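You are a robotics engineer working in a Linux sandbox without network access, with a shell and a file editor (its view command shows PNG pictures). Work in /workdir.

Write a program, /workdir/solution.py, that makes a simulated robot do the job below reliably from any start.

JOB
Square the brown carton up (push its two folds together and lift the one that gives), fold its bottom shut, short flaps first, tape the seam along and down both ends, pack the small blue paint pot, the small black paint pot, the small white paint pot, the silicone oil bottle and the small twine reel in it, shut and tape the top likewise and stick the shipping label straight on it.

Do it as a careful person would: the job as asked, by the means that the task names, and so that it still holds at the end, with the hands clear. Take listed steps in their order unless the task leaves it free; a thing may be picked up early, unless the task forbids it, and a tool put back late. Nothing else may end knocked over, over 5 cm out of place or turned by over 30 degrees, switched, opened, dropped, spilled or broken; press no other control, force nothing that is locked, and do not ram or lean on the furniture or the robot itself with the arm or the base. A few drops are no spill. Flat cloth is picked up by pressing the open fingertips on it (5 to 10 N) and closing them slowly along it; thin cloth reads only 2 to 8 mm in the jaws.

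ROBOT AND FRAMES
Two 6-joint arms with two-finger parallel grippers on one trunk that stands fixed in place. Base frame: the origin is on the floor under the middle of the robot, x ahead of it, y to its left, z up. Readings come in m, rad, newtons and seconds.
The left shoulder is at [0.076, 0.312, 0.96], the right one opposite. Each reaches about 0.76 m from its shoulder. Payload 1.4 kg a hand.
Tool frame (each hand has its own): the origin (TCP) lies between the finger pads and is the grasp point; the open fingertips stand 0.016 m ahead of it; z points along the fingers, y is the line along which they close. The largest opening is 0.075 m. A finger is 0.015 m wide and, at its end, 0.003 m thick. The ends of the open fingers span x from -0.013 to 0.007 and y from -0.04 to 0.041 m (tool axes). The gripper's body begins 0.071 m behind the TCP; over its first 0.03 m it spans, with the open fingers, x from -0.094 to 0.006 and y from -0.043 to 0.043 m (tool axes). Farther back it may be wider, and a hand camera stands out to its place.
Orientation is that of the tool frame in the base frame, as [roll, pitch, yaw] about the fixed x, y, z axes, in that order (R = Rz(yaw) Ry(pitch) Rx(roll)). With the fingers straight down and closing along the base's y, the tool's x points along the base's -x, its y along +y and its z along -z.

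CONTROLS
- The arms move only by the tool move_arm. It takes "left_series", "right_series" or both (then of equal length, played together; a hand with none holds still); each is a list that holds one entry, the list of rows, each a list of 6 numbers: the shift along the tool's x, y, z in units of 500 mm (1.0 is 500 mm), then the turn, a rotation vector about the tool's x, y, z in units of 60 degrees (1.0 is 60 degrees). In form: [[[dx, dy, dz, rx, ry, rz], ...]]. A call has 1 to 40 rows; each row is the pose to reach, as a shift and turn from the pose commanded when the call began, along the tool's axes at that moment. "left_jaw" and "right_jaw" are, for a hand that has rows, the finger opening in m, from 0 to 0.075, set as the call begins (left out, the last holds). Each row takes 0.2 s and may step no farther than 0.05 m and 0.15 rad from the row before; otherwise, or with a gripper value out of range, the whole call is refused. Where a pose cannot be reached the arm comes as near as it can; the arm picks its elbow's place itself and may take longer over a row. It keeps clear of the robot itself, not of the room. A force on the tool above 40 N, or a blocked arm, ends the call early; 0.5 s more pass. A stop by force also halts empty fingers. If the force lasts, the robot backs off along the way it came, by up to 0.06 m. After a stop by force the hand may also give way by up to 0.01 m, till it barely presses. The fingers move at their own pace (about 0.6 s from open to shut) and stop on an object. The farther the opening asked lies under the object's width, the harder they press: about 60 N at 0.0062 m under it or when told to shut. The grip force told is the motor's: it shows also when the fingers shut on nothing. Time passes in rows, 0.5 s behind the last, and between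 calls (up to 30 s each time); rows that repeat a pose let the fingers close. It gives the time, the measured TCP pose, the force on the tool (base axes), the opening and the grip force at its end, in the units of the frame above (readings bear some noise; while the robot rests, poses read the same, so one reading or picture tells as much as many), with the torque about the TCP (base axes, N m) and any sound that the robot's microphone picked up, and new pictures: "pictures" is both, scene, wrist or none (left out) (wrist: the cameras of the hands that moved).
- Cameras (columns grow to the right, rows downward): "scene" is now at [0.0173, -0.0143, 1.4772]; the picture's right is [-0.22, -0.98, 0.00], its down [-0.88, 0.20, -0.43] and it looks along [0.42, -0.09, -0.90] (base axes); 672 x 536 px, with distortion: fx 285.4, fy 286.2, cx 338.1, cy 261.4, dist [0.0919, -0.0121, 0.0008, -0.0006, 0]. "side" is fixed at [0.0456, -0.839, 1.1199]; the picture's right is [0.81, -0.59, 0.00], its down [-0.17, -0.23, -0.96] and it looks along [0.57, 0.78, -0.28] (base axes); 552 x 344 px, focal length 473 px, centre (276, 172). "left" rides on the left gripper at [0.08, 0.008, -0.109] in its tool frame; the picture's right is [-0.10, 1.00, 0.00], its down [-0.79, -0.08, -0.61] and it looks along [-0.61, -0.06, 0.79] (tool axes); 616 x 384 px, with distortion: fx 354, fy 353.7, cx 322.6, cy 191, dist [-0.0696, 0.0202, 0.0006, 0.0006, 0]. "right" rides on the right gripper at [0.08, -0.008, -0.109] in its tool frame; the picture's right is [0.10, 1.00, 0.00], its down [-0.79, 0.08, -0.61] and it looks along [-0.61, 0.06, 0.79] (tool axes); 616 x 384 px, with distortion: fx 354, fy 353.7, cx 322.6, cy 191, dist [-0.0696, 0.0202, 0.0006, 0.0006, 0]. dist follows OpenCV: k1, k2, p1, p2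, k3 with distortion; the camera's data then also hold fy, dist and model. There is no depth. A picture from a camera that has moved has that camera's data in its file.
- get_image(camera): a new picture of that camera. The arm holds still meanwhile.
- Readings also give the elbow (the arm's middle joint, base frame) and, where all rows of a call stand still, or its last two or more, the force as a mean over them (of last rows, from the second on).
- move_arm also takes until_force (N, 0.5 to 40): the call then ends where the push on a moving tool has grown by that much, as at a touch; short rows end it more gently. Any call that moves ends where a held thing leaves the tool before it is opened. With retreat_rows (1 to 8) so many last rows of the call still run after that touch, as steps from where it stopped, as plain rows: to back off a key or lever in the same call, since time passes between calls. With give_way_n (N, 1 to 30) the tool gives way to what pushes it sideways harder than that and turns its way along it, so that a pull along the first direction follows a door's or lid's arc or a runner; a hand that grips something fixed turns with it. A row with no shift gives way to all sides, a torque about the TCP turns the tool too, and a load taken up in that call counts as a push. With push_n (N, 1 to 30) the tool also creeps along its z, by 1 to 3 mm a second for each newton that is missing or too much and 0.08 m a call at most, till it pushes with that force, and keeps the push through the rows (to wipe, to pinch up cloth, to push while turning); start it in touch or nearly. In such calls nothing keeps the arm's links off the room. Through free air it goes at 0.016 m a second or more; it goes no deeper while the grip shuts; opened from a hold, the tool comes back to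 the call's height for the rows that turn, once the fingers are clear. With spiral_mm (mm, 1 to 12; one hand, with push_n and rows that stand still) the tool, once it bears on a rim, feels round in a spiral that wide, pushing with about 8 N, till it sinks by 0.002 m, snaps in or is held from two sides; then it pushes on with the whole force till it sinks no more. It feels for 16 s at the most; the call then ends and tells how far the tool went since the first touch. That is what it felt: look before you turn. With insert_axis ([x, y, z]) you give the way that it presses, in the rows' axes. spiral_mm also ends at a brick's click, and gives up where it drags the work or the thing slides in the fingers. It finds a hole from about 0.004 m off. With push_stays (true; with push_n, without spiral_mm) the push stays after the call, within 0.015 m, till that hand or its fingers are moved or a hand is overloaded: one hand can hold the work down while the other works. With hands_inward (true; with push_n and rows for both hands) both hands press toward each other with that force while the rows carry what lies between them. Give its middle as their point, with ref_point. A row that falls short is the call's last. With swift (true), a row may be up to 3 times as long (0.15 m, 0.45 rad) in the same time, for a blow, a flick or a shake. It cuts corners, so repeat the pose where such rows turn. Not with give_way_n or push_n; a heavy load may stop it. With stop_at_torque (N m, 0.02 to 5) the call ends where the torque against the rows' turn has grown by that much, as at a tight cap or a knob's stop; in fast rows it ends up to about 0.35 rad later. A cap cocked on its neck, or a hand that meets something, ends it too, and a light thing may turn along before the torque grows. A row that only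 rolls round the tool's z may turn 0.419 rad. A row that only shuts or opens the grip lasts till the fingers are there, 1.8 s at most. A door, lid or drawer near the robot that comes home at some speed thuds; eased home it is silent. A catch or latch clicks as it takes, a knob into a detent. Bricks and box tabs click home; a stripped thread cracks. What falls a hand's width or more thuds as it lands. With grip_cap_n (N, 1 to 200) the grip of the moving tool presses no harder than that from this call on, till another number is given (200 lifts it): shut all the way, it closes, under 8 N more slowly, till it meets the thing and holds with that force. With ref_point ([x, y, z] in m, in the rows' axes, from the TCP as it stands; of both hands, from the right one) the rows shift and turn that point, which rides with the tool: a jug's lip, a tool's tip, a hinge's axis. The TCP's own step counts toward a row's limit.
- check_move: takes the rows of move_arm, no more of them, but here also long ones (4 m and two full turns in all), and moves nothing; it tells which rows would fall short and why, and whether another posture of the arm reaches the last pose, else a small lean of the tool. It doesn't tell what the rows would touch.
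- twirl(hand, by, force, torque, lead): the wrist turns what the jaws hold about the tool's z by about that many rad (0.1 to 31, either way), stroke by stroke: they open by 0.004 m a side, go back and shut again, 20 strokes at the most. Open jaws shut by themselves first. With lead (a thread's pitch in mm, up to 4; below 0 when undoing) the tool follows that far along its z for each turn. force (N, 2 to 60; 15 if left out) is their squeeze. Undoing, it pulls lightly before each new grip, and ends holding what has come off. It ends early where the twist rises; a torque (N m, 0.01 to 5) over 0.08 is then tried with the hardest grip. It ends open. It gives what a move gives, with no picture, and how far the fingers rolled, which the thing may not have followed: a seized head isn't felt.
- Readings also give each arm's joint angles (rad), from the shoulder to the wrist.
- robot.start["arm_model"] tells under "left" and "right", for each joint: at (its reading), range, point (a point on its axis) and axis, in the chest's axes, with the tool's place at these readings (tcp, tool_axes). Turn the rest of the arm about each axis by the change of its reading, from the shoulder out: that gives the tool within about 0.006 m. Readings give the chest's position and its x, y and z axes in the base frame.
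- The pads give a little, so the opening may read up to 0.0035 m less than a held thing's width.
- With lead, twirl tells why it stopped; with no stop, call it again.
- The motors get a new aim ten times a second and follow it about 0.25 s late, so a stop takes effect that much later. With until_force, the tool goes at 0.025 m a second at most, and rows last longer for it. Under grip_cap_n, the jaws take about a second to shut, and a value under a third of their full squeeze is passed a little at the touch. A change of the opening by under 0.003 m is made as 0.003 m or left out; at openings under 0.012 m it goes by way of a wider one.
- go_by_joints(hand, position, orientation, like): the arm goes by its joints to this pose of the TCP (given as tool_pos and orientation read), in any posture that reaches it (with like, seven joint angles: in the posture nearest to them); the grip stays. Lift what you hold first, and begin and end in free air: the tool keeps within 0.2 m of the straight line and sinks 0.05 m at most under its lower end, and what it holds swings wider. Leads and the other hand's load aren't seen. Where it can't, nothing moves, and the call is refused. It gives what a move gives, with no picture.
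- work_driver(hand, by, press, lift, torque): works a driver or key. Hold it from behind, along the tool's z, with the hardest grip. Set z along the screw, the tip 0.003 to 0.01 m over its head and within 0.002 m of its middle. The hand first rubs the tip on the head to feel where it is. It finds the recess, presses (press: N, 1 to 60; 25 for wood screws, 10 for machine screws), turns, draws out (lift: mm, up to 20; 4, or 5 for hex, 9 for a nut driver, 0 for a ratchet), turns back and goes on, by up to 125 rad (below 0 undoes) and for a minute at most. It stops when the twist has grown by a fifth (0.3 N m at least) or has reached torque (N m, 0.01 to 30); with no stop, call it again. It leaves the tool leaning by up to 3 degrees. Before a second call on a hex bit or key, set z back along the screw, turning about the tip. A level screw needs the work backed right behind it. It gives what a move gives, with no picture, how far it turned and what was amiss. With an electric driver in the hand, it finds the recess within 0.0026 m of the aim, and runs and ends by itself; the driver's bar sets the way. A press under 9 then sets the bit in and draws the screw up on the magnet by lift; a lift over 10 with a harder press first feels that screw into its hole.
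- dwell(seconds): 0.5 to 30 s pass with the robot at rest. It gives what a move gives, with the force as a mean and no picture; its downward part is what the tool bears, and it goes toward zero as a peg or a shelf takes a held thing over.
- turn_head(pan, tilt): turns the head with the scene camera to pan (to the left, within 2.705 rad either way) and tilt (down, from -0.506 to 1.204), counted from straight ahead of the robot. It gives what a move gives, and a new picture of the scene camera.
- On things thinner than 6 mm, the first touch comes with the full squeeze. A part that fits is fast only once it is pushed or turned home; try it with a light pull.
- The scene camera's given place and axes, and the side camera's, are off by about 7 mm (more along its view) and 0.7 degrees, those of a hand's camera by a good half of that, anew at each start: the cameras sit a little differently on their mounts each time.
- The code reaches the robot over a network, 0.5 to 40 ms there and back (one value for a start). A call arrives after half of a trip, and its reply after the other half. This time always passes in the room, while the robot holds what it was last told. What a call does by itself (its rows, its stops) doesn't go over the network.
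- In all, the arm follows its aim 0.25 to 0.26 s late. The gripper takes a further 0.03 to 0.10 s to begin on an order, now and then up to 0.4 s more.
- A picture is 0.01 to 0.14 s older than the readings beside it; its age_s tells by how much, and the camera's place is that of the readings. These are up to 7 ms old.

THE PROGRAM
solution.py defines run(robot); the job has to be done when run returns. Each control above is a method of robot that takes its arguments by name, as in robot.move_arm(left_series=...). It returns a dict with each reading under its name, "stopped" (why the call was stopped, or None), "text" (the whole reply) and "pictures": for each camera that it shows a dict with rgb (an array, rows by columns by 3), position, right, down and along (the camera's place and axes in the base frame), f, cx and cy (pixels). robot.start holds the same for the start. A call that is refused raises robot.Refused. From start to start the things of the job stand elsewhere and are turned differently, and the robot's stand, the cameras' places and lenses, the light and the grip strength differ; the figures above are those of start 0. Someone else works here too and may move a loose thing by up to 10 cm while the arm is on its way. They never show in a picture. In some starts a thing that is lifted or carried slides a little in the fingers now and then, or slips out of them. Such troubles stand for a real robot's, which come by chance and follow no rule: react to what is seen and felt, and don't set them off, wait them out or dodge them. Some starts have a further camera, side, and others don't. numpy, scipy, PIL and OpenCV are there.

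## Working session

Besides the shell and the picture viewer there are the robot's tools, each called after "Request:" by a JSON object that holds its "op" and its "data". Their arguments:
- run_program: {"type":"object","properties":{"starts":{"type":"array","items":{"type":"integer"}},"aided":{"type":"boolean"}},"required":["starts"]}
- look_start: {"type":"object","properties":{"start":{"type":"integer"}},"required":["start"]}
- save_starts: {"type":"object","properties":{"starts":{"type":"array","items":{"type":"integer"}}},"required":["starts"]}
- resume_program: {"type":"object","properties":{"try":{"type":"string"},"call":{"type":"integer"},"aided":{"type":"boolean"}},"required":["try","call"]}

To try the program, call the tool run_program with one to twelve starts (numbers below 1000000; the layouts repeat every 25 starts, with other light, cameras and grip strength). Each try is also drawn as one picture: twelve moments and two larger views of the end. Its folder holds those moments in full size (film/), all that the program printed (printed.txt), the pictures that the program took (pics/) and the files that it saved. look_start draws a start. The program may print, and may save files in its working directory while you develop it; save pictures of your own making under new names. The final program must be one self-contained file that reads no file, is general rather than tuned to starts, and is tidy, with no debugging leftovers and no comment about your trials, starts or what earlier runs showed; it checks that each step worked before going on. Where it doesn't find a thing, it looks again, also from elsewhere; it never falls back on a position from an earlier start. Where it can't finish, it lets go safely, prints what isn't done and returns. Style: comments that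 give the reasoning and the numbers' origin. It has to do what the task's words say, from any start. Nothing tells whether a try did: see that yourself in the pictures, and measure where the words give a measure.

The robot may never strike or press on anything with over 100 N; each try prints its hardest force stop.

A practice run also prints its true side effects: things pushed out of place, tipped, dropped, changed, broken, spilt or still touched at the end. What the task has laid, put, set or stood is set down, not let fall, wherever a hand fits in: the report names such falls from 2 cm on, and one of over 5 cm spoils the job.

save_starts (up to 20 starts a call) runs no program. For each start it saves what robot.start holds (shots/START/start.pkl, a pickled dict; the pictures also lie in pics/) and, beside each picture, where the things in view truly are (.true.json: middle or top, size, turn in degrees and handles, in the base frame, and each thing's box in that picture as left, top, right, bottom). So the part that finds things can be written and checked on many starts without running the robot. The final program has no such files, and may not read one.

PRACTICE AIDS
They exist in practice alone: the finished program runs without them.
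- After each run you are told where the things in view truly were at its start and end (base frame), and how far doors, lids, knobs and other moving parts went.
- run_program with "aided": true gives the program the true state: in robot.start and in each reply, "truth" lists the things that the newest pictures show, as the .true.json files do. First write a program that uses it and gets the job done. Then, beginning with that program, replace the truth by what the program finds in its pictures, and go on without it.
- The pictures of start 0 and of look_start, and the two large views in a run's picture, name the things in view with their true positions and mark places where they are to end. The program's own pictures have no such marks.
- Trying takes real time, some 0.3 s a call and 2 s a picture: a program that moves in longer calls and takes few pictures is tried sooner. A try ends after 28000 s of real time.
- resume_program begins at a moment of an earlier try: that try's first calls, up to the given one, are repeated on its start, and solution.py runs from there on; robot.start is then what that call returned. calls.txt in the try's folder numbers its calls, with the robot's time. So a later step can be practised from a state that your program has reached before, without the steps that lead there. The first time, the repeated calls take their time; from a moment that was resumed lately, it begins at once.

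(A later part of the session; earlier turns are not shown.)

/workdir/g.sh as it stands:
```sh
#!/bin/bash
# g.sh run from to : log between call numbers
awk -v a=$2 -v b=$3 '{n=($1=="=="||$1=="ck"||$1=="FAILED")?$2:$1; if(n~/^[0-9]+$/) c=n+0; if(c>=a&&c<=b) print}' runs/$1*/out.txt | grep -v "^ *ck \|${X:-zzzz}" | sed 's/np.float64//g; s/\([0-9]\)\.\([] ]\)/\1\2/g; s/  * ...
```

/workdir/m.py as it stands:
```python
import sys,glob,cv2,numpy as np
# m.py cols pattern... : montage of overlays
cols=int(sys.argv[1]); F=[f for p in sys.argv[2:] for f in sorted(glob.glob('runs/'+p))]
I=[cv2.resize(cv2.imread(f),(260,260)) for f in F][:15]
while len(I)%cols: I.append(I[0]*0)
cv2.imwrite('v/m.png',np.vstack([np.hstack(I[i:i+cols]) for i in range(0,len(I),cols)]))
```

```bash
cd /workdir && cat src/p4_bench.py
```

```text
from p3_things import *  #dev

# ---------------------------------------------------------------------------------------------
# The job: what is known of the bench, and the tape gun's handling
# ---------------------------------------------------------------------------------------------

PARKED = {'left': frame([0.2, 0.58, 1.0], aim(50, 10)), 'right': frame([0.0, -0.66, 0.98], aim(-100, 10))}
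# Before anything is found: all that lies on the bench is under 0.1 m high, but for a card that
# stands at its back.
LYING_THINGS = block(on_table(0.6, 0), 0.8, 1.8, 0.09)
BACK, BACK_HEIGHT = 0.68, 0.29

# Two grips on the gun's handle, in the gun's frame. The plain one reaches it as it is found, with
# more tilt the farther off that is. The working one is turned half round, so that the wrist can hold the gun nose down at the carton;
# it needs the gun to lie turned outward.
PLAIN_GRIPS = [frame([0.025, 0, -0.002], axes(Ry(-tilt) @ -UP, [-1, 0, 0])) for tilt in (0, 12, 24, 36)]
WORKING_GRIP = frame([0.048, 0, -0.005], axes(Ry(-15) @ -UP, [1, 0, 0]))
HANDLE = 0.014, 0.028  # what the opening reads on it
FULL_GRIP = 200

STARTED, SPRUNG = 22, 50  # a flap that has been bent to 45 or 90 degrees springs back to these
FOLDED = 33  # from this angle on, a fingertip takes a long flap down without sliding the carton
BOTTOM_UP, UPRIGHT = 0.177, 0.101  # height of the upper creases, on open flaps and on the bottom
# Edges of the fingers from tip to root: the four of the shut pair, and the back of one open finger.
SHUT_EDGES = np.array([[(tip, side * 0.003, 0.016), (root, side * 0.018, -0.04)]
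                       for tip, root in ((-0.012, -0.058), (0.006, 0.006)) for side in (-1, 1)])
OPEN_EDGE = np.array([[(-0.003, -0.0405, 0.016), (-0.003, -0.0595, -0.04)]])


class Standing:
    """The standing carton: its frame on the bench, its upper creases' height, its flaps' angles."""

    def __init__(self, pose, rim, square):
        self.pose, self.rim, self.square, self.flaps = pose, rim, square, OPEN.copy()

    def plates(self, pose, square, *flaps):
        return carton_plates(pose @ frame(UP * (self.rim - WALL / 2)), square, flaps,
                             OPEN if self.rim == BOTTOM_UP else SHUT)

    def model(self, pose, *shape):
        return card(self.plates(pose, *shape))

    def box(self):
        above = FLAP * np.cos(np.radians(min(self.flaps.min(), 85)))
        skew = HALF_WIDTH * abs(np.cos(np.radians(self.square)))
        return block(self.pose, 2 * HALF_WIDTH + CARD, 2 * (HALF_LENGTH + skew) + CARD, self.rim + above)

    def in_view(self):
        """The flaps whose angles a picture can tell: the long ones hide the short ones once they lean."""
        return (NEAR, FAR) if self.flaps[[NEAR, FAR]].max() > 15 else (NEAR, FAR, LEFT, RIGHT)

    def outline(self, picture, side=None, angle=None):
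        """The pixels that the carton covers, or would cover with one flap at another angle."""
        flaps = np.where(np.arange(4) == side, angle, self.flaps)
        return picture.draw([plate.corners() for plate in self.plates(self.pose, self.square, *flaps)]) > 0

    def raised_flaps(self, picture):
        """The flaps' angles, put right where card shows beyond the outline as a raised flap would."""
        flaps = self.flaps.copy()
        beyond = (cv2.dilate(self.outline(picture).astype(np.uint8), np.ones((5, 5))) == 0) & ~picture.hidden
        for side, angle in itertools.product(self.in_view(), (SPRUNG, STARTED, 0)):
            only = beyond & self.outline(picture, side, angle)
            if angle < self.flaps[side] - 15 and only.sum() > 25 and picture.layer('card')[only].mean() > 0.75:
                flaps[side] = angle
        return flaps

    def point(self, x, y, z=0.0):
        """A point in the carton's axes, with z counted from the upper creases."""
        return app(self.pose, [x, y, self.rim + z])

    def aim(self, heading, tilt, roll=0.0):
        return self.pose[:3, :3] @ aim(heading, tilt, roll)

    def flap(self, side, angle=0.0):
        """A frame in the middle of a flap's crease: z along the flap, x out of its outer face."""
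        return self.pose @ carton_wall(side, self.square) @ frame(UP * self.rim, Ry(-angle))

    def way_down(self, side, last):
        """Angles 8 degrees apart for a finger that folds a flap, from well outside of it."""
        return range(last, int(self.flaps[side]) - 16, -8)[::-1]

    def folding(self, side, angle, R, place, reach=0.056, edges=SHUT_EDGES):
        """The tool pose in which a finger holds a flap at this angle, at a place along its crease.

        At first the finger's slanting edge bears on the flap's free edge, which presses the carton
        down and keeps it from sliding. Once the flap lies along the finger, the tip takes over.
        """
        flap, runs = self.flap(side, angle), edges[:, 1] - edges[:, 0]
        seen = runs @ R.T @ self.flap(side)[:3, :3]
        slants = np.degrees(np.arctan2(-seen[:, 0], seen[:, 2]))
        k = slants.argmax()
        if angle >= slants[k]:
            return touching(app(flap, [0, place, reach]), R, edges[k, 0])
        share = (FLAP - reach) / np.hypot(seen[k, 0], seen[k, 2])
        return touching(app(flap, [0, place + share * seen[k, 1], FLAP]), R, edges[k, 0] + share * runs[k])


class Workplace:
    """Keeps track of the things on the bench, and finds them again when they have moved."""

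    def __init__(self, robot):
        self.rig = Rig(robot)
        self.left, self.right = self.rig.arms
        self.eye = Eye(self.rig)
        self.edge = None
        self.lying, self.square, self.far_flaps = None, 2.0, OPEN  # the carton while it does not stand
        self.carton = None
        self.gun = self.gun_home = self.gun_rest = self.grip = None
        self.feeder = None
        self.items = {}

    def feeder_box(self):
        return Box(self.feeder @ frame([0.015, 0, -LABEL_HEIGHT / 2]), [0.145, 0.12, LABEL_HEIGHT])

    def clutter(self, *without):
        """Boxes round all that is on the bench, but for the things named."""
        if self.edge is None:
            return [LYING_THINGS, block(on_table(BACK + 0.2, -0.15), 0.4, 0.8, BACK_HEIGHT)]
        boxes = {'back': block(on_table(max(BACK, self.edge + 0.44) + 0.2, -0.15), 0.4, 0.8, BACK_HEIGHT),
                 'feeder': self.feeder_box()}
        if self.carton is not None:
            boxes['carton'] = self.carton.box()
        else:
            corners = np.concatenate([plate.corners() for plate in lying_plates(frame(), self.square, self.far_flaps)])
            low, high = corners.min(0), corners.max(0)
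            boxes['carton'] = Box(self.lying @ frame((low + high) / 2), high - low)
        if self.grip is None:
            boxes['handle'] = Box(self.gun, [0.12, 0.022, 0.03])
            boxes['gun'] = Box(self.gun @ frame([0.16, 0.018, 0]), [0.17, 0.125, 2 * GUN_HEIGHT])
        for item, pose in self.items.items():
            boxes[item] = block(pose, item.width, item.width, item.height)
        return [box for name, box in boxes.items() if name not in without]

    def park(self, *arms):
        """Move hands out of the head camera's view."""
        for arm in arms or self.rig.arms:
            if apart(arm.pose, PARKED[arm.name]) > 0.06:
                arm.travel(PARKED[arm.name], self.clutter())

    def find(self, what, model, middle, reach, turns=(0,), shape=(), slack=(), picture=None, free=None):
        """Search for a thing; if that fails, again with the free hands parked and the head turned."""
        def pictures():
            yield picture or self.eye.scene()
            self.park(*(self.rig.arms if free is None else free))
            for head in (HEAD, *OTHER_HEADS):
                yield self.eye.scene(head)

        sightings = []
        for each in pictures():
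            seen = search(each, model, middle, reach, turns, shape, slack)
            check(what, seen, each, model)  #dev
            if seen.clear:
                return seen
            sightings += [seen] * seen.sure
        if not sightings:
            raise Trouble(f'the {what} is not to be seen')
        return max(sightings, key=lambda seen: seen.share)

    def track(self, what, model, pose, turns=(0,), shape=(), slack=(), hand=None, picture=None, free=None):
        """Measure a thing where it was last, with a hand's camera if one is given, or else search."""
        near = self.eye.take(hand.name) if hand else picture or self.eye.scene()
        seen = measure([near], model, pose, shape, slack)
        check(what, seen, near, model)  #dev
        if seen.clear:
            return seen
        # Someone else may have moved it by 0.1 m.
        return self.find(what, model, pose, (0.14, 0.14), turns, shape, slack, None if hand else near, free)

    def approach(self, locate, hover):
        """Bring the hands near a thing, and again if it has moved meanwhile or they had to leave."""
        pose = locate(False)
        for _ in range(3):
            hover()
            hands = [arm.pose for arm in self.rig.arms]
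            before, pose = pose, locate(True)
            if apart(pose, before) < 0.012 and np.linalg.norm(turn_between(pose, before)) < 0.15:
                if any(apart(arm.pose, hand) > 0.02 for arm, hand in zip(self.rig.arms, hands)):
                    hover()
                return
        raise Trouble('it does not stay in its place')

    def lying_model(self, pose, square):
        return card(lying_plates(pose, square, self.far_flaps))

    def locate_lying(self, near=False):
        seen = self.track('carton', self.lying_model, self.lying, range(-30, 31, 10), [self.square],
                          [0.1 if self.square < 3 else 8])
        self.lying, self.square = seen.pose, seen.shape[0]
        return self.lying

    def locate_carton(self, near=False, free=None):
        """With a hand near it, less of the carton is seen, so its shape is then taken as known."""
        carton, picture = self.carton, self.eye.scene()
        for _ in range(2):
            seen = self.track('carton', carton.model, carton.pose, range(-75, 91, 15), [carton.square, *carton.flaps],
                              [1] * 5 if near else [5, 6, 6, 6, 6], picture=picture, free=free)
            carton.pose, carton.square, carton.flaps, picture = seen.pose, seen.shape[0], seen.shape[1:], seen.pictures[0]
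            expected, carton.flaps = carton.flaps, carton.raised_flaps(picture)
            if (carton.flaps == expected).all():
                break
            print('   OPEN', carton.flaps.round())  #dev
        return carton.pose

    def locate_item(self, item, hand=None, picture=None):
        seen = self.track(item.name, item.model, self.items[item], hand=hand, picture=picture)
        # Whether it stands on the mat or beside it makes 4 mm in its measured place.
        foot = ground(seen.pictures[0], *seen.pose[:2, 3])[0]
        if abs(foot[2, 3] - seen.pose[2, 3]) > MAT / 2:
            foot[:3, 3] = measure(seen.pictures, item.model, foot).pose[:3, 3]
        self.items[item] = foot
        return foot

    def look_at_end(self):
        """A picture of the standing carton's right end and top, from the right hand's camera."""
        arm, carton = self.right, self.carton
        # The camera sees this place, in tool axes, from 0.3 m and just clear of the fingertips.
        in_view = np.array([-0.05, 0, 0.16])
        poses = [touching(carton.point(0, -HALF_LENGTH, -0.03), carton.aim(heading, tilt), in_view)
                 for heading in (80, 70, 60, 50) for tilt in (38, 30, 22)]
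        arm.travel(arm.choose(poses, lambda pose: [pose], self.clutter())[0], self.clutter(), 0.075)
        picture = self.eye.take('right')
        self.park(arm)
        return picture

    def tape_on_end(self, picture):
        """Places (x, z from the bench) in a 4 mm grid on the right end wall that show tape."""
        grid = cuboid(np.arange(-0.1, 0.1, 0.004), [-HALF_LENGTH - CARD / 2], np.arange(0, self.carton.rim - 0.004, 0.004))
        taped = grid[picture.at(picture.layer('tape'), picture.project(app(self.carton.pose, grid))) > 0.5]
        keep(picture, self.carton.model(self.carton.pose, 90, *self.carton.flaps), 'end'); print('   end', len(taped), *((taped.min(0), taped.max(0), np.median(taped, axis=0)) if len(taped) else ()))  #dev
        return taped[:, ::2]

    def see_flaps(self):
        """From above, a half-raised long flap hides in the carton's outline; from the end it shows."""
        carton = self.carton
        self.locate_carton()
        pictures = [self.eye.scene(), self.look_at_end()]

        def agreement(side, angle):
            # Of angles that the pictures cannot tell apart, the one that was expected wins.
            return sum((picture.layer('card') - 0.5)[carton.outline(picture, side, angle) & ~picture.hidden].sum()
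                       for picture in pictures) - abs(angle - carton.flaps[side])

        for side in 2 * carton.in_view():
            carton.flaps[side] = max([carton.flaps[side], *range(0, 91, 6)], key=lambda angle: agreement(side, angle))
        print('   flaps', carton.flaps.round(), flaps()); [keep(p, carton.model(carton.pose, carton.square, *carton.flaps), 'flaps') for p in pictures]  #dev

    def see_which_way_up(self):
        """With its bottom taped it has one outline whichever way up it is; the tape on its end tells."""
        if self.carton is None:
            self.carton = Standing(self.lying @ frame([-FLAP / 2, 0, 0]), UPRIGHT, 90.0)
        self.carton = Standing(self.carton.pose, BOTTOM_UP, 90.0)
        self.carton.flaps = SHUT.copy()
        self.park()
        pose = self.find('carton', self.carton.model, self.carton.pose, (0.15, 0.15), range(-30, 31, 15),
                         [90, *SHUT], [3] * 5).pose
        self.carton.pose = pose
        taped = self.tape_on_end(self.look_at_end())
        if len(taped) < 30:
            raise Trouble("no tape is seen on the carton's end")
        x, z = np.median(taped, axis=0)
        if z < 0.05:
            self.carton = Standing(pose, UPRIGHT, 90.0)
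        elif z < 0.11 and x > 0:
            self.carton, self.lying, self.square = None, pose @ frame([FLAP / 2, 0, 0]), 90.0
        elif z < 0.11:
            raise Trouble('the carton lies with its opening away from the hands')

    def see_open_carton(self):
        """While all its flaps are open it may lie, flat or squared to any degree, or stand."""
        picture, standing = self.eye.scene(), Standing(self.lying, BOTTOM_UP, 85.0)
        lying = max((search(picture, self.lying_model, self.lying, (0.14, 0.14), range(-30, 31, 15), [square], [8])
                     for square in (2, 25, 50, 75, 100)), key=lambda seen: seen.merit)
        upright = search(picture, standing.model, self.lying @ frame([0.05, 0, 0]),
                         (0.16, 0.14), range(-30, 31, 15), [85, *OPEN], [8] * 5)
        check('carton', lying, picture, self.lying_model); print('   upright', round(upright.merit, 2), round(lying.merit, 2))  #dev
        if not (lying.sure or upright.sure):
            raise Trouble('the carton is not to be seen')
        if upright.merit > lying.merit:
            self.carton, standing.pose, standing.square = standing, upright.pose, upright.shape[0]
        else:
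            self.lying, self.square = lying.pose, max(lying.shape[0], 2)

    def survey(self):
        """Calibrate on the flat carton, then find everything else."""
        self.park()
        flat = self.find('flat carton', flat_carton, on_table(0.45, -0.18), (0.2, 0.2), range(-40, 41, 10)).pose
        scenes, views = [self.eye.scene()], []
        flat = measure(scenes, flat_carton, flat).pose
        for arm in self.rig.arms:
            outline = app(flat, RING * [0.14, 0.2, 0] + [0, -HALF_WIDTH, 0])
            for angles in self.eye.viewpoints(arm, outline, self.clutter()):
                arm.travel(arm.posture(angles).tools[0], self.clutter(), jaw=0)
                picture = self.eye.take(arm.name)
                views.append((arm, arm.angles, picture))
            self.park(arm)
        scenes.append(self.eye.scene())
        again = measure(scenes[1:], flat_carton, flat)
        if not again.sure or apart(again.pose, flat) > 0.003:
            raise Trouble('the carton was moved during the calibration')
        self.lying = self.eye.calibrate(flat, scenes, views)
        picture = self.eye.scene()
        self.gun = self.gun_home = self.find('tape gun', gun, frame([0.44, -0.56, TABLE + GUN_HEIGHT]),
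                                             (0.2, 0.24), range(-40, 41, 10), picture=picture).pose
        self.feeder = self.find('label', feeder, frame([0.6, 0.1, TABLE + LABEL_HEIGHT]), (0.2, 0.3),
                                range(-30, 31, 15), picture=picture).pose
        self.items = {item: self.find(item.name, item.model, frame([0.44, 0.12, TABLE + MAT]), (0.24, 0.32),
                                      picture=picture).pose for item in ITEMS}
        self.edge = bench_edge(picture)

    def take_gun(self, grip, free=None):
        arm = self.right

        def locate(near):
            self.gun = self.track('tape gun', gun, self.gun, range(-30, 31, 10), hand=near and arm, free=free).pose
            return self.gun

        def hover():
            arm.travel(moved(self.gun @ grip, UP * 0.07), self.clutter(), jaw=0.06)

        self.approach(locate, hover)
        pose = self.gun @ grip
        arm.lead([moved(pose, UP * z) for z in (0.045, 0.025, 0.01, 0, 0)], step=0.012)
        if not HANDLE[0] < arm.grip(0, FULL_GRIP) < HANDLE[1]:
            raise Trouble("the fingers missed the gun's handle")
        self.hold_gun(grip)
        trace_gun('grip')  #dev
        arm.go(moved(pose, UP * 0.02), moved(pose, UP * 0.1), step=0.02)
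        trace_gun('lifted')  #dev
        self.feel_gun()

    def hold_gun(self, grip):
        self.grip = grip
        self.right.load = Load(np.c_[app(inv(grip), GUN_BALLS[:, :3]), GUN_BALLS[:, 3]], GUN_WEIGHT,
                               app(inv(grip), GUN_MIDDLE))

    def feel_gun(self):
        if self.right.opening < HANDLE[0]:
            raise Trouble('the gun has slipped out of the fingers')

    def see_gun_in_hand(self):
        """Correct the grip by how the held gun is seen; it can slide and turn between the pads.

        The head sees the arm's own error too. Returns a grip that makes up for that, for use near here.
        """
        pictures = [self.eye.scene(), self.eye.take('right')]
        tool, (head, hand) = self.right.pose, [picture.pose for picture in pictures]
        shifts = cuboid(*[np.arange(-0.012, 0.013, 0.003)] * 2, [0])

        def held(grip):
            return gun(tool @ inv(grip))

        grip = max((self.grip @ frame(R=Ry(droop)) for droop in range(-24, 25, 4)),
                   key=lambda grip: pictures[0].best_shift(held(grip), shifts)[1]
                   + pictures[1].best_shift(held(grip), ZERO[None])[1])
        shift = pictures[0].best_shift(held(grip), shifts)[0]
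        pictures[0].pose = moved(head, -shift)
        # The pads' normal is the tool's y, so it slides along x and z and turns about y.
        x, _, share = fit(pictures, lambda x: held(grip @ twist(x[:6])),
                          [0.008, 0.001, 0.004, 0.015, 0.06, 0.015, 0.004, 0.004, 0.004],
                          (0.016, 0.01, 0.006, 0.004), lambda x: [moved(head, -shift - x[6:]), hand])
        print('   droop', np.degrees(turn_between(self.grip, grip)).round(), 'arm', ((shift + x[6:]) * 1000).round()); check_held(x[:6], share, pictures, tool @ inv(grip @ twist(x[:6])), tool @ inv(self.grip))  #dev
        if share < 0.4:
            raise Trouble('the gun is not as expected in the hand')
        self.hold_gun(grip @ twist(x[:6]))
        return self.grip @ inv(moved(tool, shift + x[6:])) @ tool

    def put_gun(self, place):
        arm, pose = self.right, place @ self.grip
        arm.travel(moved(pose, UP * 0.09), self.clutter())
        self.feel_gun()
        arm.lead([moved(pose, UP * 0.04), moved(pose, UP * 0.012)])
        # With the weight no longer allowed for, the soft arm lets the gun down on the bench.
        arm.load, self.grip, self.gun = Load(), None, place
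        arm.go(pose, step=0.01)
        arm.grip(0.06)
        arm.go(moved(pose, UP * 0.09))

    def plain_grip(self, *places):
        return self.right.choose(PLAIN_GRIPS, lambda grip: [moved(place @ grip, UP * z) for place in places
                                                            for z in (0, 0.07)])[0]

    def rest_for_gun(self):
        """A bare place, as far to the right as can be, at which both grips reach the gun."""
        picture, grips = self.eye.scene(), (self.plain_grip(self.gun), WORKING_GRIP)
        bare = np.maximum(picture.layer('bench'), picture.draw([points for points, _ in gun(self.gun)]) > 0)
        head = np.r_[RING * 0.06 + ROLL, RING[::2] * 0.03 + ROLLER, RING[::2] * 0.03 + [0.19, -0.01, 0]]
        places = [frame([x, y, TABLE + GUN_HEIGHT], Rz(yaw)) for x, y, yaw
                  in itertools.product(np.arange(0.22, 0.43, 0.02), np.arange(-0.77, -0.52, 0.02), range(0, 46, 5))]

        def cost(place):
            taken = 1 - picture.at(bare, picture.project(app(place, head - UP * GUN_HEIGHT))).mean()
            return 2 * taken + 0.7 * app(place, ROLL)[1]

        # The gun rests on its roll, which has to be well on the bench.
        return self.right.choose([place for place in places if app(place, ROLL)[0] > self.edge + 0.065],
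                                 lambda place: [moved(place @ grip, UP * z) for grip in grips for z in (0, 0.07)],
                                 cost=cost)[0]
```

```bash
cd /workdir && W=220 ./g.sh 120_start70 255 300; echo; W=220 ./g.sh 120_start59 305 330; echo; sed -n 300,565p src/p1_arm.py
```

```text
 259 left r [15 -69 289] o33 F[1 0 -0]
 261 C [0.469 -0.208] -7 [89 48 96 42 95] 0.98 0.91 0.8 e 
== 261 t383 (381s) tape the first half of the bottom seam
 262 C [0.469 -0.208] -7 [89 47 96 42 95] 0.98 0.91 0.8 e 
 263 C [0.469 -0.208] -8 [89 46 96 42 95] 0.98 0.91 0.9 e 
 266 C [0.469 -0.208] -7 [89 46 96 42 95] 0.98 0.91 0.8 e [10 10] bb=43 fb=41 lb=97 rb=96 lw=88
 269 wrung l [20 111 146] o0 F[2 5 1] r [16 -117 152] o0 F[-1 -6 -1]
 273 C [0.463 -0.223] 1 [88 44 96 42 95] 1.00 0.94 0.7 e 
 bar lean (20, 55) [0.271 0.153]
 274 C [0.463 -0.223] 1 [88 43 96 42 95] 0.99 0.94 0.7 e 
 276 C [0.462 -0.223] 1 [88 43 96 42 95] 1.00 0.85 0.7 e [11 10] bb=43 fb=41 lb=97 rb=96 lw=88
 STOP 283 ['right'] stopped in row 1 (right hand): the arm was blocked (hand on something outside); the comman
 DEV 283 right 92mm 18deg [-0.01 0.02 0.06 0.23 -0 -0] 1 STOP
Could not tape the first half of the bottom seam: a move ended early: stopped in row 1 (right hand): the arm was blocked (hand on something outside); the commanded pose is now the measured one.
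FAILED 283 ['tape_half:2022', 'hold_flaps:1991', 'press_flaps:1971', 'lead:445', 'play:515']
 290 C [0.443 -0.233] -7 [89 47 96 42 95] 1.00 0.94 0.7 e 
 flaps [48 96 48 95] bb=43 fb=45 lb=97 rb=95 ft=2
 295 C [0.443 -0.233] -7 [89 49 96 48 95] 0.96 0.94 0.6 e 
 296 C [0.443 -0.233] -7 [89 50 96 47 95] 0.97 0.94 0.6 e 
 299 C [0.443 -0.233] -7 [89 50 96 47 95] 0.97 0.94 0.6 e [13 9] bb=43 fb=45 lb=97 rb=95 lw=88

 305 C [0.455 -0.222] -8 [88 50 96 39 95] 1.00 0.96 0.7 e 
 308 C [0.455 -0.222] -8 [88 50 96 39 95] 1.00 0.96 0.7 e [3 6] bb=41 fb=46 lb=94 rb=94 lw=88
 311 wrung l [24 119 136] o0 F[3 4 -0] r [14 -112 154] o0 F[-2 -4 0]
 315 C [0.461 -0.219] 1 [88 49 96 39 95] 1.00 0.95 0.7 e 
 bar lean (20, 55) [0.287 0.153]
 316 C [0.461 -0.219] 1 [88 48 96 39 95] 1.00 0.95 0.7 e 
 318 C [0.461 -0.219] 1 [88 48 96 39 95] 1.00 0.85 0.7 e [3 7] bb=40 fb=46 lb=94 rb=94 lw=88
 STOP 325 ['right'] stopped in row 1 (right hand): the arm was blocked (hand on something outside); the comman
 DEV 325 right 108mm 23deg [-0 0.03 0.03 0.32 0.02 0.06] 1 STOP
Could not tape the first half of the bottom seam: a move ended early: stopped in row 1 (right hand): the arm was blocked (hand on something outside); the commanded pose is now the measured one.
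FAILED 325 ['tape_half:2022', 'hold_flaps:1991', 'press_flaps:1971', 'lead:445', 'play:515']

        Q = start + dice.uniform(-0.2, 1.2, (300, 1)).clip(0, 1) * (goal - start)
        Q += dice.normal(size=Q.shape) * dice.uniform(0.2, 1, (300, 1)) * spread / LEVERS.clip(0.3)
        Q = Q.clip(LOW + 0.08, HIGH - 0.08)
        Q = np.r_[ends, Q[free(Q)][:120]]
        lengths, checked = cdist(Q * LEVERS, Q * LEVERS) ** 1.3, set()
        for _ in range(400):
            cost, onward = dijkstra(lengths, indices=1, return_predecessors=True)
            if np.isinf(cost[0]):
                break
            way = [0]
            while way[-1] != 1:
                way.append(onward[way[-1]])
            for i, j in zip(way, way[1:]):
                if (i, j) not in checked and not open_between(Q[i], Q[j]):
                    lengths[i, j] = lengths[j, i] = 0
                    break
                checked.add((i, j))
            else:
                return list(Q[way[1:]])
    return None


class Arm:
    """One arm. Poses given to it and read from it are true ones, angles are the motors'."""

    def __init__(self, rig, name):
        self.rig, self.name, self.side = rig, name, 1 if name == 'right' else -1
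        self.zero = np.zeros(6)  # true minus read joint angles, from the calibration
        self.load = Load()
        self.read(rig.robot.start)
        self.sent = self.reading

    def read(self, reply):
        R = Rotation.from_euler('xyz', reply[self.name + '_orientation']).as_matrix()
        self.reading = frame(reply[self.name + '_tool_pos'], R)
        self.opening, self.squeeze = reply[self.name + '_opening'], reply[self.name + '_finger_force']
        self.joints = list(reply[self.name + '_joint angles'])

    @property
    def other(self):
        return self.rig.left if self.side > 0 else self.rig.right

    @property
    def ordered(self):
        return angles_for(self.side, self.sent)[0]

    @property
    def angles(self):
        """The motors' angles, less what the servos' pull bends the gears."""
        read = angles_for(self.side, self.reading)[0]
        return read - GEAR * SERVO * (self.ordered - read)

    @property
    def pose(self):
        return self.posture(self.angles).tools[0]

    def posture(self, angles):
        return Posture(self.side, angles + self.zero + Posture(self.side, angles + self.zero).sag())

    def solve(self, poses):
        true = angles_for(self.side, poses)
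        return true - self.zero - Posture(self.side, true).sag()

    def heading(self, point):
        """The direction from the shoulder to a point."""
        return np.degrees(np.arctan2(point[1] + self.side * SHOULDER[1], point[0] - SHOULDER[0]))

    def give(self, angles, push=ZERO, part=TIP):
        """How far the joints give under the load and when the part pushes with that force."""
        at = Posture(self.side, angles)
        return GIVE * (at.levers(part)[0] @ push + at.levers(self.load.middle)[0, :, 2] * self.load.weight)

    def target(self, pose, push=ZERO, part=TIP, lag=0.0):
        """The angles to order for a pose. Out of range the part keeps its place and the hand leans."""
        q = self.solve(pose)[0]
        ahead = lag + self.give(q.clip(LOW, HIGH), push, part)
        # An arm that trails its order by 0.1 m is taken for blocked.
        ahead *= min(1, 0.08 / (np.linalg.norm(ahead @ Posture(self.side, q).levers(ZERO)[0]) + 1e-6))
        low, high = LOW + 0.03 - ahead.clip(None, 0), HIGH - 0.03 - ahead.clip(0)
        if ((q < low) | (q > high)).any():
            def miss(angles):
                tool = self.posture(angles).tools[0]
                return np.r_[app(tool, part) - app(pose, part), 0.02 * turn_between(pose, tool)]

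            best = least_squares(miss, q.clip(low + 0.01, high - 0.01), bounds=(low, high), gtol=1e-9)
            if np.linalg.norm(best.fun) > 0.015:
                raise Trouble(f'the {self.name} hand cannot reach {pose[:3, 3].round(2)}')
            q = best.x
        return q + ahead

    def lag(self, cap, push=ZERO, part=TIP):
        """How far the joints trail the order, scaled down to what a force of cap newtons would do."""
        q = self.angles
        lag = self.ordered - q - self.give(q, push, part)
        force = np.linalg.lstsq(Posture(self.side, q).levers(TIP)[0] * GIVE[:, None], lag, rcond=None)[0]
        return lag * min(1.0, cap / (np.linalg.norm(force) + 1e-6))

    def balls(self, loaded=True):
        """Balls that hold the arm as it stands, and its load."""
        at = self.posture(self.angles)
        hand = np.r_[HAND_BALLS, self.load.balls] if loaded else HAND_BALLS
        return np.c_[np.r_[at.carry(hand[:, :3])[0], at.links[0]], np.r_[hand[:, 3], LINK_RADII]]

    def room(self, angles, boxes, opening=0.0, balls=None, behind=0.02):
        """For each row of angles the least distance from the boxes, the balls and the trunk.

        Only the parts of the fingers count whose z lies under behind.
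        """
        at, hand = Posture(self.side, angles + self.zero), hand_points(opening)
        hand = np.r_[np.c_[hand, np.zeros(len(hand))][hand[:, 2] < behind], self.load.balls]
        points = np.concatenate([at.carry(hand[:, :3]), at.links], 1)
        gaps = distance(points, boxes)
        if balls is not None:
            between = cdist(points.reshape(-1, 3), balls[:, :3]) - balls[:, 3]
            gaps = np.minimum(gaps, between.min(1).reshape(gaps.shape))
        # The last five balls lie on the upper arm and the elbow, which belong next to the trunk.
        gaps[:, :-5] = np.minimum(gaps[:, :-5], distance(points[:, :-5], TRUNK))
        return (gaps - np.r_[hand[:, 3], LINK_RADII]).min(1)

    def choose(self, options, poses_of, boxes=(), opening=0.0, behind=0.02, cost=lambda option: 0.0):
        """The option whose poses the arm takes best, and its merit less the option's cost.

        The merit is 0 with 0.12 rad to spare in the joints and 15 mm of room, and falls below that.
        """
        options = list(options)
        q = self.solve([poses_of(option) for option in options])
        joints = spare(q).reshape(len(options), -1).min(1)
        room = self.room(q.clip(LOW, HIGH), boxes, opening, behind=behind).reshape(len(options), -1).min(1)
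        merits = 1.5 * (joints - 0.12).clip(None, 0) + 12 * (room - 0.015).clip(None, 0)
        merits -= [cost(option) for option in options]
        self.chosen = joints[merits.argmax()], room[merits.argmax()]  #dev
        return options[merits.argmax()], merits.max()

    def go(self, *poses, push=ZERO, part=TIP, **options):
        """Move along straight lines through the poses."""
        last, way = self.pose, []
        for pose in poses:
            pieces = 1 + int(apart(last, pose) / 0.04)
            way += [self.target(blend(last, pose, (i + 1) / pieces), push, part) for i in range(pieces)]
            last = pose
        self.rig.play({self: way}, **options)

    def lead(self, poses, cap=8.0, push=ZERO, part=TIP, jaw=None, step=0.02):
        """Bring the hand to each pose in turn, ordering it ahead by what it trails (up to cap N)."""
        for pose in poses:
            self.rig.play({self: [self.target(pose, push, part, self.lag(cap, push, part))]}, step, jaw)

    def travel(self, pose, boxes, jaw=None, margin=0.02):
        """Move to a pose through free air, round the boxes and the other arm."""
        if not self.load.weight and self.squeeze > 5 and self.opening > 0.001:
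            self.grip(0.06)  # they have caught something by mistake
        for _ in range(4):
            if self.room(self.angles[None], boxes, self.opening)[0] < 0:
                self.go(moved(self.pose, UP * 0.03))
        opening, balls = max(self.opening, jaw or 0.0), self.other.balls()
        goal = self.target(pose)
        # Where only a narrow way is open, it is taken slowly.
        for margin, step in ((margin, 0.045), (0.005, 0.02)):
            way = find_route(self.angles.clip(LOW, HIGH), goal - self.give(goal),
                             lambda Q: self.room(Q, [BENCH, *boxes], opening, balls), margin)
            if way is not None:
                return self.rig.play({self: [q + self.give(q) for q in way]}, step, jaw)
            print('    NARROW', D.n, self.name)  #dev
        raise Trouble(f'the {self.name} arm finds no way to {pose[:3, 3].round(2)}')

    def grip(self, jaw, force=None):
        """Set the fingers and wait for them; a force caps this and all later grips."""
        cap = {} if force is None else {'grip_cap_n': force}
        self.rig.play({self: [self.ordered] * 4}, jaw=jaw, **cap)
        return self.opening


class Rig:
    """The robot: its two arms, and the calls that move them."""

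    def __init__(self, robot):
        self.robot = robot
        self.left, self.right = Arm(self, 'left'), Arm(self, 'right')
        self.arms = self.left, self.right
        self.heard = ''

    def call(self, control, **arguments):
        try:
            reply = getattr(self.robot, control)(**arguments)
        except self.robot.Refused as why:
            raise Trouble(f'{control} was refused: {why}') from why
        if 'left_tool_pos' in reply:
            for arm in self.arms:
                arm.read(reply)
        self.heard += str(reply.get('heard') or '')
        return reply

    def play(self, ways, step=0.03, jaw=None, patience=2, **options):
        """Move arms through equally many way points (angles), in rows of at most step metres."""
        rows = {arm: [arm.ordered] for arm in ways}
        for points in zip(*ways.values()):
            goals = {arm: q.clip(LOW + 0.005, HIGH - 0.005) for arm, q in zip(ways, points)}
            count = 1
            for arm, goal in goals.items():
                tools = Posture(arm.side, np.linspace(rows[arm][-1], goal, 11)).tools
                for A, B in zip(tools, tools[1:]):
                    # A row may turn 0.15 rad; short rows turn less in proportion.
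                    turned = np.linalg.norm(turn_between(A, B)) / min(0.135, 6 * step)
                    count = max(count, int(np.ceil(10 * max(apart(A, B) / step, turned))))
            for arm, goal in goals.items():
                rows[arm] += list(np.linspace(rows[arm][-1], goal, count + 1)[1:])
        idle = {arm: [arm.ordered] for arm in self.arms if arm not in ways}
        for first in range(1, len(rows[arm]), 40):
            stopped = self.send({arm: Q[first:first + 40] for arm, Q in rows.items()}, jaw, options)
            if not stopped:
                continue
            # Fingers that only brush past a flap count as having held it and lost it.
            brushed = 'left the tool' in stopped and not any(arm.load.weight for arm in ways)
            row = re.search(r'row (\d+)', stopped)
            if not row or not (brushed or 'short by' in stopped and patience):
                raise Trouble(f'a move ended early: {stopped}')
            if brushed and idle:
                self.play(idle)
            rest = {arm: Q[first + int(row[1]) - brushed:] for arm, Q in rows.items()}
            if rest[arm]:
                self.play(rest, step, jaw, patience - (not brushed), **options)
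            return

    def send(self, rows, jaw, options):
        """One call of move_arm. Returns why it ended early, or None."""
        arguments = dict(options)
        tools = {arm: [arm.sent, *Posture(arm.side, Q).tools] for arm, Q in rows.items()}
        for arm in rows:
            arguments[arm.name + '_series'] = [[
                np.r_[app(inv(arm.sent), M[:3, 3]) / 0.5, turn_between(arm.sent, M) / (np.pi / 3)].tolist()
                for M in tools[arm][1:]]]
            if jaw is not None:
                arguments[arm.name + '_jaw'] = float(jaw)
        reply = self.call('move_arm', **arguments)
        if reply['stopped']:
            # After a stop of either arm, the rows of both count from where the hands are.
            for arm in self.arms:
                arm.sent = arm.reading
            print('    STOP' if 'left the tool' not in reply['stopped'] else '    lost', D.n, [a.name for a in rows], reply['stopped'][:90] if 'left the tool' not in reply['stopped'] else '')  #dev
            return reply['stopped']
        short = {arm: re.search(r'row (\d+).*short by ([\d.]+) m and ([\d.]+) rad', str(text))
                 for arm in rows for key, text in reply.items() if key.startswith(arm.name + ' hand')}
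        short = {arm: found for arm, found in short.items() if found}
        for arm in rows:
            # A row that falls short is the call's last, for both arms.
            last = min([int(found[1]) for found in short.values()] + [len(rows[arm])])
            before, arm.sent = tools[arm][last - 1:last + 1]
            if arm in short:
                missing = max(float(short[arm][2]) / (apart(before, arm.sent) + 0.002),
                              float(short[arm][3]) / (np.linalg.norm(turn_between(before, arm.sent)) + 0.02))
                self.order_anew(arm, blend(arm.sent, before, min(1.5 * missing, 1)))
        return next((found[0] for found in short.values()), None)

    def order_anew(self, arm, tool):
        """The robot does not tell where it aims after a row fell short, so it is given a pose outright."""
        arm.sent = tool
        try:
            self.call('go_by_joints', hand=arm.name, position=tool[:3, 3].tolist(), like=arm.joints,
                      orientation=Rotation.from_matrix(tool[:3, :3]).as_euler('xyz').tolist())
        except Trouble as why:
            print(f'The {arm.name} arm may aim some millimetres off: {why}.')

    def lead(self, pairs, cap=6.0, step=0.02):
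        """Arm.lead for both hands at once, through pairs of poses (left, right)."""
        for pair in pairs:
            self.play({arm: [arm.target(pose, lag=arm.lag(cap))] for arm, pose in zip(self.arms, pair)}, step)
```

```bash
cd /workdir && grep -h -B1 "^ *[0-9]* bar \|DEV.*right.*STOP" runs/120_start*/out.txt | grep -v "^--" | sed 's/np.float64//g; s/  */ /g' | cut -c1-150 | head -130
```

```text
 293 see carton [ 0.465 -0.246] -5 [88. 47. 96. 40. 95.] 1.00 0.95 0.8 e 
 bar lean (20, 55) [0.334 0.153]
 296 see carton [ 0.465 -0.246] -6 [88. 46. 96. 40. 95.] 1.00 0.84 0.7 e [-5. -9.] bb=40 fb=40 lb=98 rb=97 lw=88
 303 bar r [ 55. -56. 194.] o0 F[3. 3. 9.]
 902 see carton [ 0.467 -0.223] -2 [93. 54. 95. 46. 89.] 0.97 0.94 0.6 e 
 bar lean (20, 55) [0.332 0.145]
 905 see carton [ 0.467 -0.222] -2 [93. 54. 95. 46. 89.] 1.00 0.81 0.6 e [-7. -8.] bb=90 lb=90 bt=38 ft=48 lt=89 rt=98 lw=88
 912 bar r [ 54. -54. 118.] o0 F[-0. -0. 8.]
 296 see carton [ 0.418 -0.282] 3 [88. 42. 95. 44. 95.] 0.95 0.94 0.6 e 
 bar lean (20, 55) [0.136 0.132]
 299 see carton [ 0.418 -0.282] 3 [88. 41. 95. 43. 95.] 1.00 0.86 0.6 e [-12. -5.] bb=40 fb=40 lb=97 rb=96 lw=88
 306 bar r [ 54. -55. 195.] o0 F[1. 1. 8.]
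 806 see carton [ 0.413 -0.251] -4 [92. 39. 95. 43. 90.] 0.95 0.92 0.5 e 
 bar lean (20, 55) [0.315 0.107]
 809 see carton [ 0.413 -0.251] -4 [92. 38. 95. 43. 90.] 1.00 0.78 0.6 e [-14. -4.] bb=90 lb=90 bt=40 ft=36 lt=88 rt=98 lw=88
 816 bar r [ 52. -55. 116.] o0 F[ 1. -0. 8.]
 274 see carton [ 0.457 -0.216] -3 [87. 46. 95. 39. 95.] 0.96 0.92 0.7 e 
 bar lean (20, 55) [0.417 0.153]
 277 see carton [ 0.457 -0.216] -3 [87. 46. 95. 39. 95.] 0.97 0.83 0.7 e [-6. 0.] bb=39 fb=44 lb=98 rb=99 lw=88
 284 bar r [ 56. -54. 197.] o0 F[3. 0. 7.]
 764 see carton [ 0.449 -0.235] 5 [92. 39. 95. 38. 90.] 1.00 0.91 0.5 e 
 bar lean (20, 55) [0.247 0.141]
 767 see carton [ 0.449 -0.235] 5 [92. 39. 95. 37. 90.] 1.00 0.80 0.6 e [-7. 1.] bb=90 lb=90 bt=41 ft=37 lt=88 rt=99 lw=88
 774 bar r [ 54. -55. 117.] o0 F[-1. -0. 9.]
 294 see carton [ 0.467 -0.222] -1 [89. 49. 95. 40. 95.] 1.00 0.93 0.8 e 
 bar lean (20, 55) [0.302 0.154]
 297 see carton [ 0.467 -0.222] -1 [89. 48. 95. 40. 95.] 1.00 0.82 0.8 e [3. 5.] bb=41 fb=45 lb=94 rb=97 lw=88
 304 bar r [ 55. -55. 193.] o0 F[ 3. -0. 10.]
 339 see carton [ 0.477 -0.223] 3 [88. 56. 90. 53. 90.] 0.99 0.90 0.7 e 
 bar lean (20, 55) [0.252 0.153]
 342 see carton [ 0.477 -0.223] 2 [89. 56. 90. 52. 90.] 1.00 0.82 0.7 e [3. 4.] bb=53 fb=53 lb=94 rb=97 lw=88
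 349 bar r [ 52. -54. 189.] o0 F[ 2. -0. 5.]
 917 see carton [ 0.457 -0.227] 5 [93. 40. 95. 40. 89.] 0.99 0.89 0.6 e 
 bar lean (20, 55) [0.204 0.146]
 920 see carton [ 0.457 -0.227] 5 [93. 39. 95. 40. 89.] 0.99 0.77 0.6 e [1. 5.] bb=90 lb=90 bt=40 ft=38 lt=88 rt=97 lw=88
 927 bar r [ 53. -54. 115.] o0 F[ 2. -0. 8.]
 252 see carton [ 0.453 -0.221] -2 [88. 48. 95. 40. 95.] 1.00 0.95 0.7 e 
 bar lean (20, 55) [0.285 0.152]
 255 see carton [ 0.453 -0.221] -3 [88. 47. 95. 41. 95.] 1.00 0.83 0.6 e [-3. 1.] bb=41 fb=43 lb=98 rb=95 lw=88
 262 bar r [ 52. -56. 189.] o0 F[2. 0. 8.]
 327 see carton [ 0.386 -0.289] 2 [87. 46. 95. 37. 95.] 1.00 0.95 0.5 e 
 bar lean (20, 55) [0.136 0.103]
 330 see carton [ 0.386 -0.289] 2 [87. 46. 95. 37. 95.] 1.00 0.86 0.5 e [-9. -2.] bb=42 fb=47 lb=93 rb=96 lw=88
 337 bar r [ 55. -58. 193.] o0 F[1. 1. 7.]
 356 see carton [ 0.458 -0.224] 5 [89. 46. 96. 44. 94.] 0.98 0.93 0.8 e 
 bar lean (20, 55) [0.197 0.154]
 STOP 365 ['right'] stopped in row 2 (right hand): the arm was blocked (hand on something outside); the comman
 DEV 365 right 105mm 21deg [-0.01 0.05 0.05 0.26 0.02 0. ] 2 STOP
 388 see carton [ 0.454 -0.226] 0 [89. 49. 96. 43. 94.] 0.99 0.92 0.8 e 
 bar lean (20, 55) [0.273 0.153]
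 391 see carton [ 0.451 -0.223] -2 [89. 50. 96. 43. 94.] 1.00 0.83 0.9 e [13. 8.] bb=40 fb=42 lb=92 rb=98 lw=88
 398 bar r [ 55. -55. 198.] o0 F[2. 1. 8.]
 481 see carton [ 0.454 -0.224] -3 [88. 60. 90. 52. 90.] 1.00 0.91 0.7 e 
 bar lean (20, 55) [0.32 0.153]
 484 see carton [ 0.453 -0.224] -3 [89. 60. 90. 52. 90.] 1.00 0.83 0.8 e [12. 8.] bb=53 fb=53 lb=92 rb=98 lw=88
 491 bar r [ 51. -54. 189.] o0 F[1. 0. 7.]
 978 see carton [ 0.453 -0.224] -1 [92. 41. 95. 43. 89.] 0.97 0.93 0.6 e 
 bar lean (20, 55) [0.286 0.136]
 981 see carton [ 0.453 -0.224] -1 [92. 39. 95. 42. 89.] 1.00 0.79 0.7 e [9. 9.] bb=90 lb=90 bt=41 ft=37 lt=88 rt=98 lw=88
 988 bar r [ 53. -54. 117.] o0 F[3. 1. 8.]
 1024 see carton [ 0.456 -0.226] -2 [93. 59. 85. 52. 90.] 0.99 0.91 0.7 e 
 bar lean (20, 55) [0.3 0.137]
 1027 see carton [ 0.455 -0.224] -2 [93. 58. 84. 51. 90.] 1.00 0.80 0.7 e [10. 9.] bb=90 lb=90 bt=53 ft=53 lt=89 rt=98 lw=88
 1034 bar r [ 54. -55. 113.] o0 F[4. 1. 4.]
 1064 see carton [ 0.455 -0.225] -2 [93. 55. 85. 51. 90.] 0.99 0.91 0.7 e 
 bar lean (20, 55) [0.302 0.136]
 1067 see carton [ 0.454 -0.225] -2 [93. 55. 85. 50. 90.] 1.00 0.81 0.7 e [10. 9.] bb=90 lb=90 bt=53 ft=53 lt=89 rt=98 lw=88
 1074 bar r [ 53. -55. 115.] o0 F[2. 1. 6.]
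 1104 see carton [ 0.454 -0.226] -2 [93. 55. 85. 51. 90.] 1.00 0.91 0.7 e 
 bar lean (20, 55) [0.297 0.135]
 1107 see carton [ 0.453 -0.225] -2 [93. 55. 84. 50. 90.] 1.00 0.82 0.7 e [10. 9.] bb=90 lb=90 bt=53 ft=53 lt=89 rt=98 lw=88
 1114 bar r [ 54. -54. 114.] o0 F[3. 1. 4.]
 295 see carton [ 0.458 -0.224] 4 [88. 47. 95. 43. 95.] 0.97 0.93 0.6 e 
 bar lean (20, 55) [0.286 0.153]
 298 see carton [ 0.458 -0.223] 3 [88. 46. 95. 43. 95.] 1.00 0.86 0.7 e [-6. 3.] bb=41 fb=45 lb=96 rb=96 lw=88
 305 bar r [ 53. -56. 192.] o0 F[1. 1. 7.]
 773 see carton [ 0.442 -0.209] -5 [93. 42. 95. 43. 90.] 0.97 0.93 0.6 e 
 bar lean (20, 55) [0.445 0.124]
 776 see carton [ 0.442 -0.209] -5 [93. 40. 95. 42. 90.] 0.97 0.78 0.7 e [-8. 5.] bb=90 lb=90 bt=41 ft=37 lt=88 rt=93 lw=88
 783 bar r [ 52. -53. 115.] o0 F[2. 1. 7.]
 315 see carton [ 0.461 -0.219] 1 [88. 49. 96. 39. 95.] 1.00 0.95 0.7 e 
 bar lean (20, 55) [0.287 0.153]
 STOP 325 ['right'] stopped in row 1 (right hand): the arm was blocked (hand on something outside); the comman
 DEV 325 right 108mm 23deg [-0. 0.03 0.03 0.32 0.02 0.06] 1 STOP
 348 see carton [ 0.455 -0.224] -1 [88. 49. 96. 39. 95.] 1.00 0.96 0.7 e 
 bar lean (20, 55) [0.316 0.153]
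 351 see carton [ 0.455 -0.224] -2 [88. 48. 96. 39. 95.] 1.00 0.84 0.7 e [3. 6.] bb=41 fb=46 lb=94 rb=94 lw=88
 358 bar r [ 54. -54. 198.] o0 F[ 2. -0. 7.]
 256 see carton [ 0.446 -0.215] -2 [88. 53. 95. 42. 95.] 0.99 0.95 0.5 e 
 bar lean (20, 55) [0.334 0.147]
 259 see carton [ 0.446 -0.215] -2 [88. 53. 95. 42. 95.] 1.00 0.84 0.6 e [13. 1.] bb=42 fb=48 lb=99 rb=98 lw=88
 266 bar r [ 54. -55. 194.] o0 F[3. 1. 8.]
 734 see carton [ 0.437 -0.213] 1 [92. 41. 95. 39. 90.] 1.00 0.91 0.5 e 
 bar lean (20, 55) [0.295 0.126]
 737 see carton [ 0.437 -0.213] 1 [92. 39. 95. 38. 90.] 1.00 0.77 0.6 e [11. 2.] bb=90 lb=90 bt=42 ft=37 lt=88 rt=98 lw=88
 744 bar r [ 56. -53. 119.] o0 F[2. 1. 6.]
 273 see carton [ 0.463 -0.223] 1 [88. 44. 96. 42. 95.] 1.00 0.94 0.7 e 
 bar lean (20, 55) [0.271 0.153]
 STOP 283 ['right'] stopped in row 1 (right hand): the arm was blocked (hand on something outside); the comman
 DEV 283 right 92mm 18deg [-0.01 0.02 0.06 0.23 -0. -0. ] 1 STOP
 306 see carton [ 0.455 -0.222] 0 [88. 49. 96. 46. 95.] 0.98 0.93 0.6 e 
 bar lean (20, 55) [0.296 0.153]
 309 see carton [ 0.455 -0.222] -1 [88. 48. 96. 45. 95.] 1.00 0.82 0.7 e [10. 10.] bb=43 fb=45 lb=97 rb=95 lw=88
 316 bar r [ 51. -53. 192.] o0 F[2. 1. 8.]
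```

```bash
cd /workdir && W=420 ./g.sh 120_start70 309 392; ls runs/120_start70/ | grep -v "^ck" | tr '\n' ' ' | cut -c1-1500
```

```text
 309 C [0.455 -0.222] -1 [88 48 96 45 95] 1.00 0.82 0.7 e [10 10] bb=43 fb=45 lb=97 rb=95 lw=88
 316 bar r [51 -53 192] o0 F[2 1 8]
 318 SURE carton [0.452 -0.221] -2 [89 78 96 78 95] 0.71 0.60 2.1 e [10 11] bb=72 fb=71 lb=97 rb=95 lw=88
 318 SURE carton [0.463 -0.222] -1 [88 78 96 78 95] 0.73 0.60 1.0 e [21 10] bb=72 fb=71 lb=97 rb=95 lw=88
 320 C [0.458 -0.227] 3 [89 78 96 78 95] 0.86 0.65 1.1 e [17 5] bb=73 fb=72 lb=97 rb=95
 329 held 40 l [2 67 190] o44 F[1 0 12] r [36 -52 177] o0 F[1 0 5]
 332 C [0.455 -0.223] -1 [89 90 90 90 90] 0.93 0.75 1.6 e [13 9] bb=90 fb=90 lb=97 rb=95 ft=8 lw=88
 333 see tape gun [0.212 -0.726] -1 1.00 0.80 1.6 e 
 335 see tape gun [0.214 -0.731] 0 0.87 0.64 0.7 e [20 3 0] 1 
 droop [0 8 0] arm [-7 -5 4]
 347 held [-5 -0 -2] [-0.2 -2.7 0.1] 0.52 roller moved [18 -0 -5] ('e', array([18., 10., -10]), array([21., 8., -8]))
(1 -16 -126 -59) (1 -14 -127 -59) (1 -3 -127 -53) (1 10 -127 -31r) (1 7 -127 -26) (1 1 -126 -21) (1 -2 -126 -17r) (1 -2 -126 -11) (0 0 -126 -9) (0 7 -128 13) (0 2 -124 20) (0 3 -102 24) (-1 -2 -100 16) (-1 2 -99 18) 364 corner l [4 63 190] o44 F[1 1 9] r [33 -127 379] o22 F[-0 -0 6]
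(-1 3 -99 19) (-1 4 -79 19r) (-1 2 -64 19) (-1 1 -44 19) (-1 3 -36 20) (-1 3 -24 20) (-1 3 -11 21) (-1 2 -1 21) (-1 1 14 21) heard 376 snap
(-1 1 25 22) (-1 0 38 22) 377 laid r [35 59 383] o22 F[-0 -2 7]
 heard 3 1
 386 C [0.462 -0.223] 0 [89 90 90 90 90] 0.98 0.91 0.6 e 
 end 204 [-0.088 -0.107 0] [0.024 -0.107 0.172] [-0.004 -0.107 0.144]
 covered 0.23
 covered 0.33
Could not tape the first half of the bottom seam: the tape does not cover the seam.
FAILED 390 ['tape_half:2047', 'check_tape:2062']
calls.txt film film.png o0004_001.jpg o0037_002.jpg o0037_003.jpg o0037_004.jpg o0037_005.jpg o0037_006.jpg o0037_007.jpg o0037_008.jpg o0039_009.jpg o0041_010.jpg o0056_011.jpg o0057_012.jpg o0058_013.jpg o0060_014.jpg o0067_015.jpg o0067_016.jpg o0068_017.jpg o0070_018.jpg o0077_019.jpg o0078_020.jpg o0081_021.jpg o0100_022.jpg o0101_023.jpg o0103_024.jpg o0117_025.jpg o0117_026.jpg o0118_027.jpg o0119_028.jpg o0121_029.jpg o0135_030.jpg o0137_031.jpg o0168_032.jpg o0169_033.jpg o0170_034.jpg o0172_035.jpg o0182_036.jpg o0184_037.jpg o0213_038.jpg o0214_039.jpg o0215_040.jpg o0217_041.jpg o0223_042.jpg o0234_043.jpg o0248_044.jpg o0261_045.jpg o0262_046.jpg o0263_047.jpg o0266_048.jpg o0273_049.jpg o0274_050.jpg o0276_051.jpg o0290_052.jpg o0294_053.jpg o0294_054.jpg o0295_055.jpg o0296_056.jpg o0299_057.jpg o0306_058.jpg o0307_059.jpg o0309_060.jpg o0318_061.jpg o0318_062.jpg o0320_063.jpg o0332_064.jpg o0333_065.jpg o0335_066.jpg o0347_067.jpg o0347_068.jpg o0386_069.jpg o0389_070.jpg o0393_071.jpg o0397_072.jpg o0397_073.jpg o0398_074.jpg o0400_075.jpg o0407_076.jpg o0408_077.jpg o0410_078.jpg o0422_079.jpg o0422_080.jpg o0462_081.jpg o0465_082.jpg o0469_083.jpg o0473_084.jpg o0473_085.jpg o0474_086.jpg o0476_087.jpg o0483_088.jpg o0484_089.jpg o0486_090.jpg o0498_091.jpg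 o0498_092.jpg o0538_093.jpg o0541_094.jpg out.txt pics printed.txt see0067_015.pkl see0117_025.pkl see0318_061.pkl see0318_062.pkl solution.py 
```

```bash
cd /workdir && python3 m.py 3 '120_start70/o0276*' '120_start70/o0318_061*' '120_start70/o0332*' '120_start70/o0386*' '120_start70/o0389*' '120_start70/o0541*' && python3 -c "
from PIL import Image; print(Image.open('v/m.png').size)"
```

```text
(780, 520)
```

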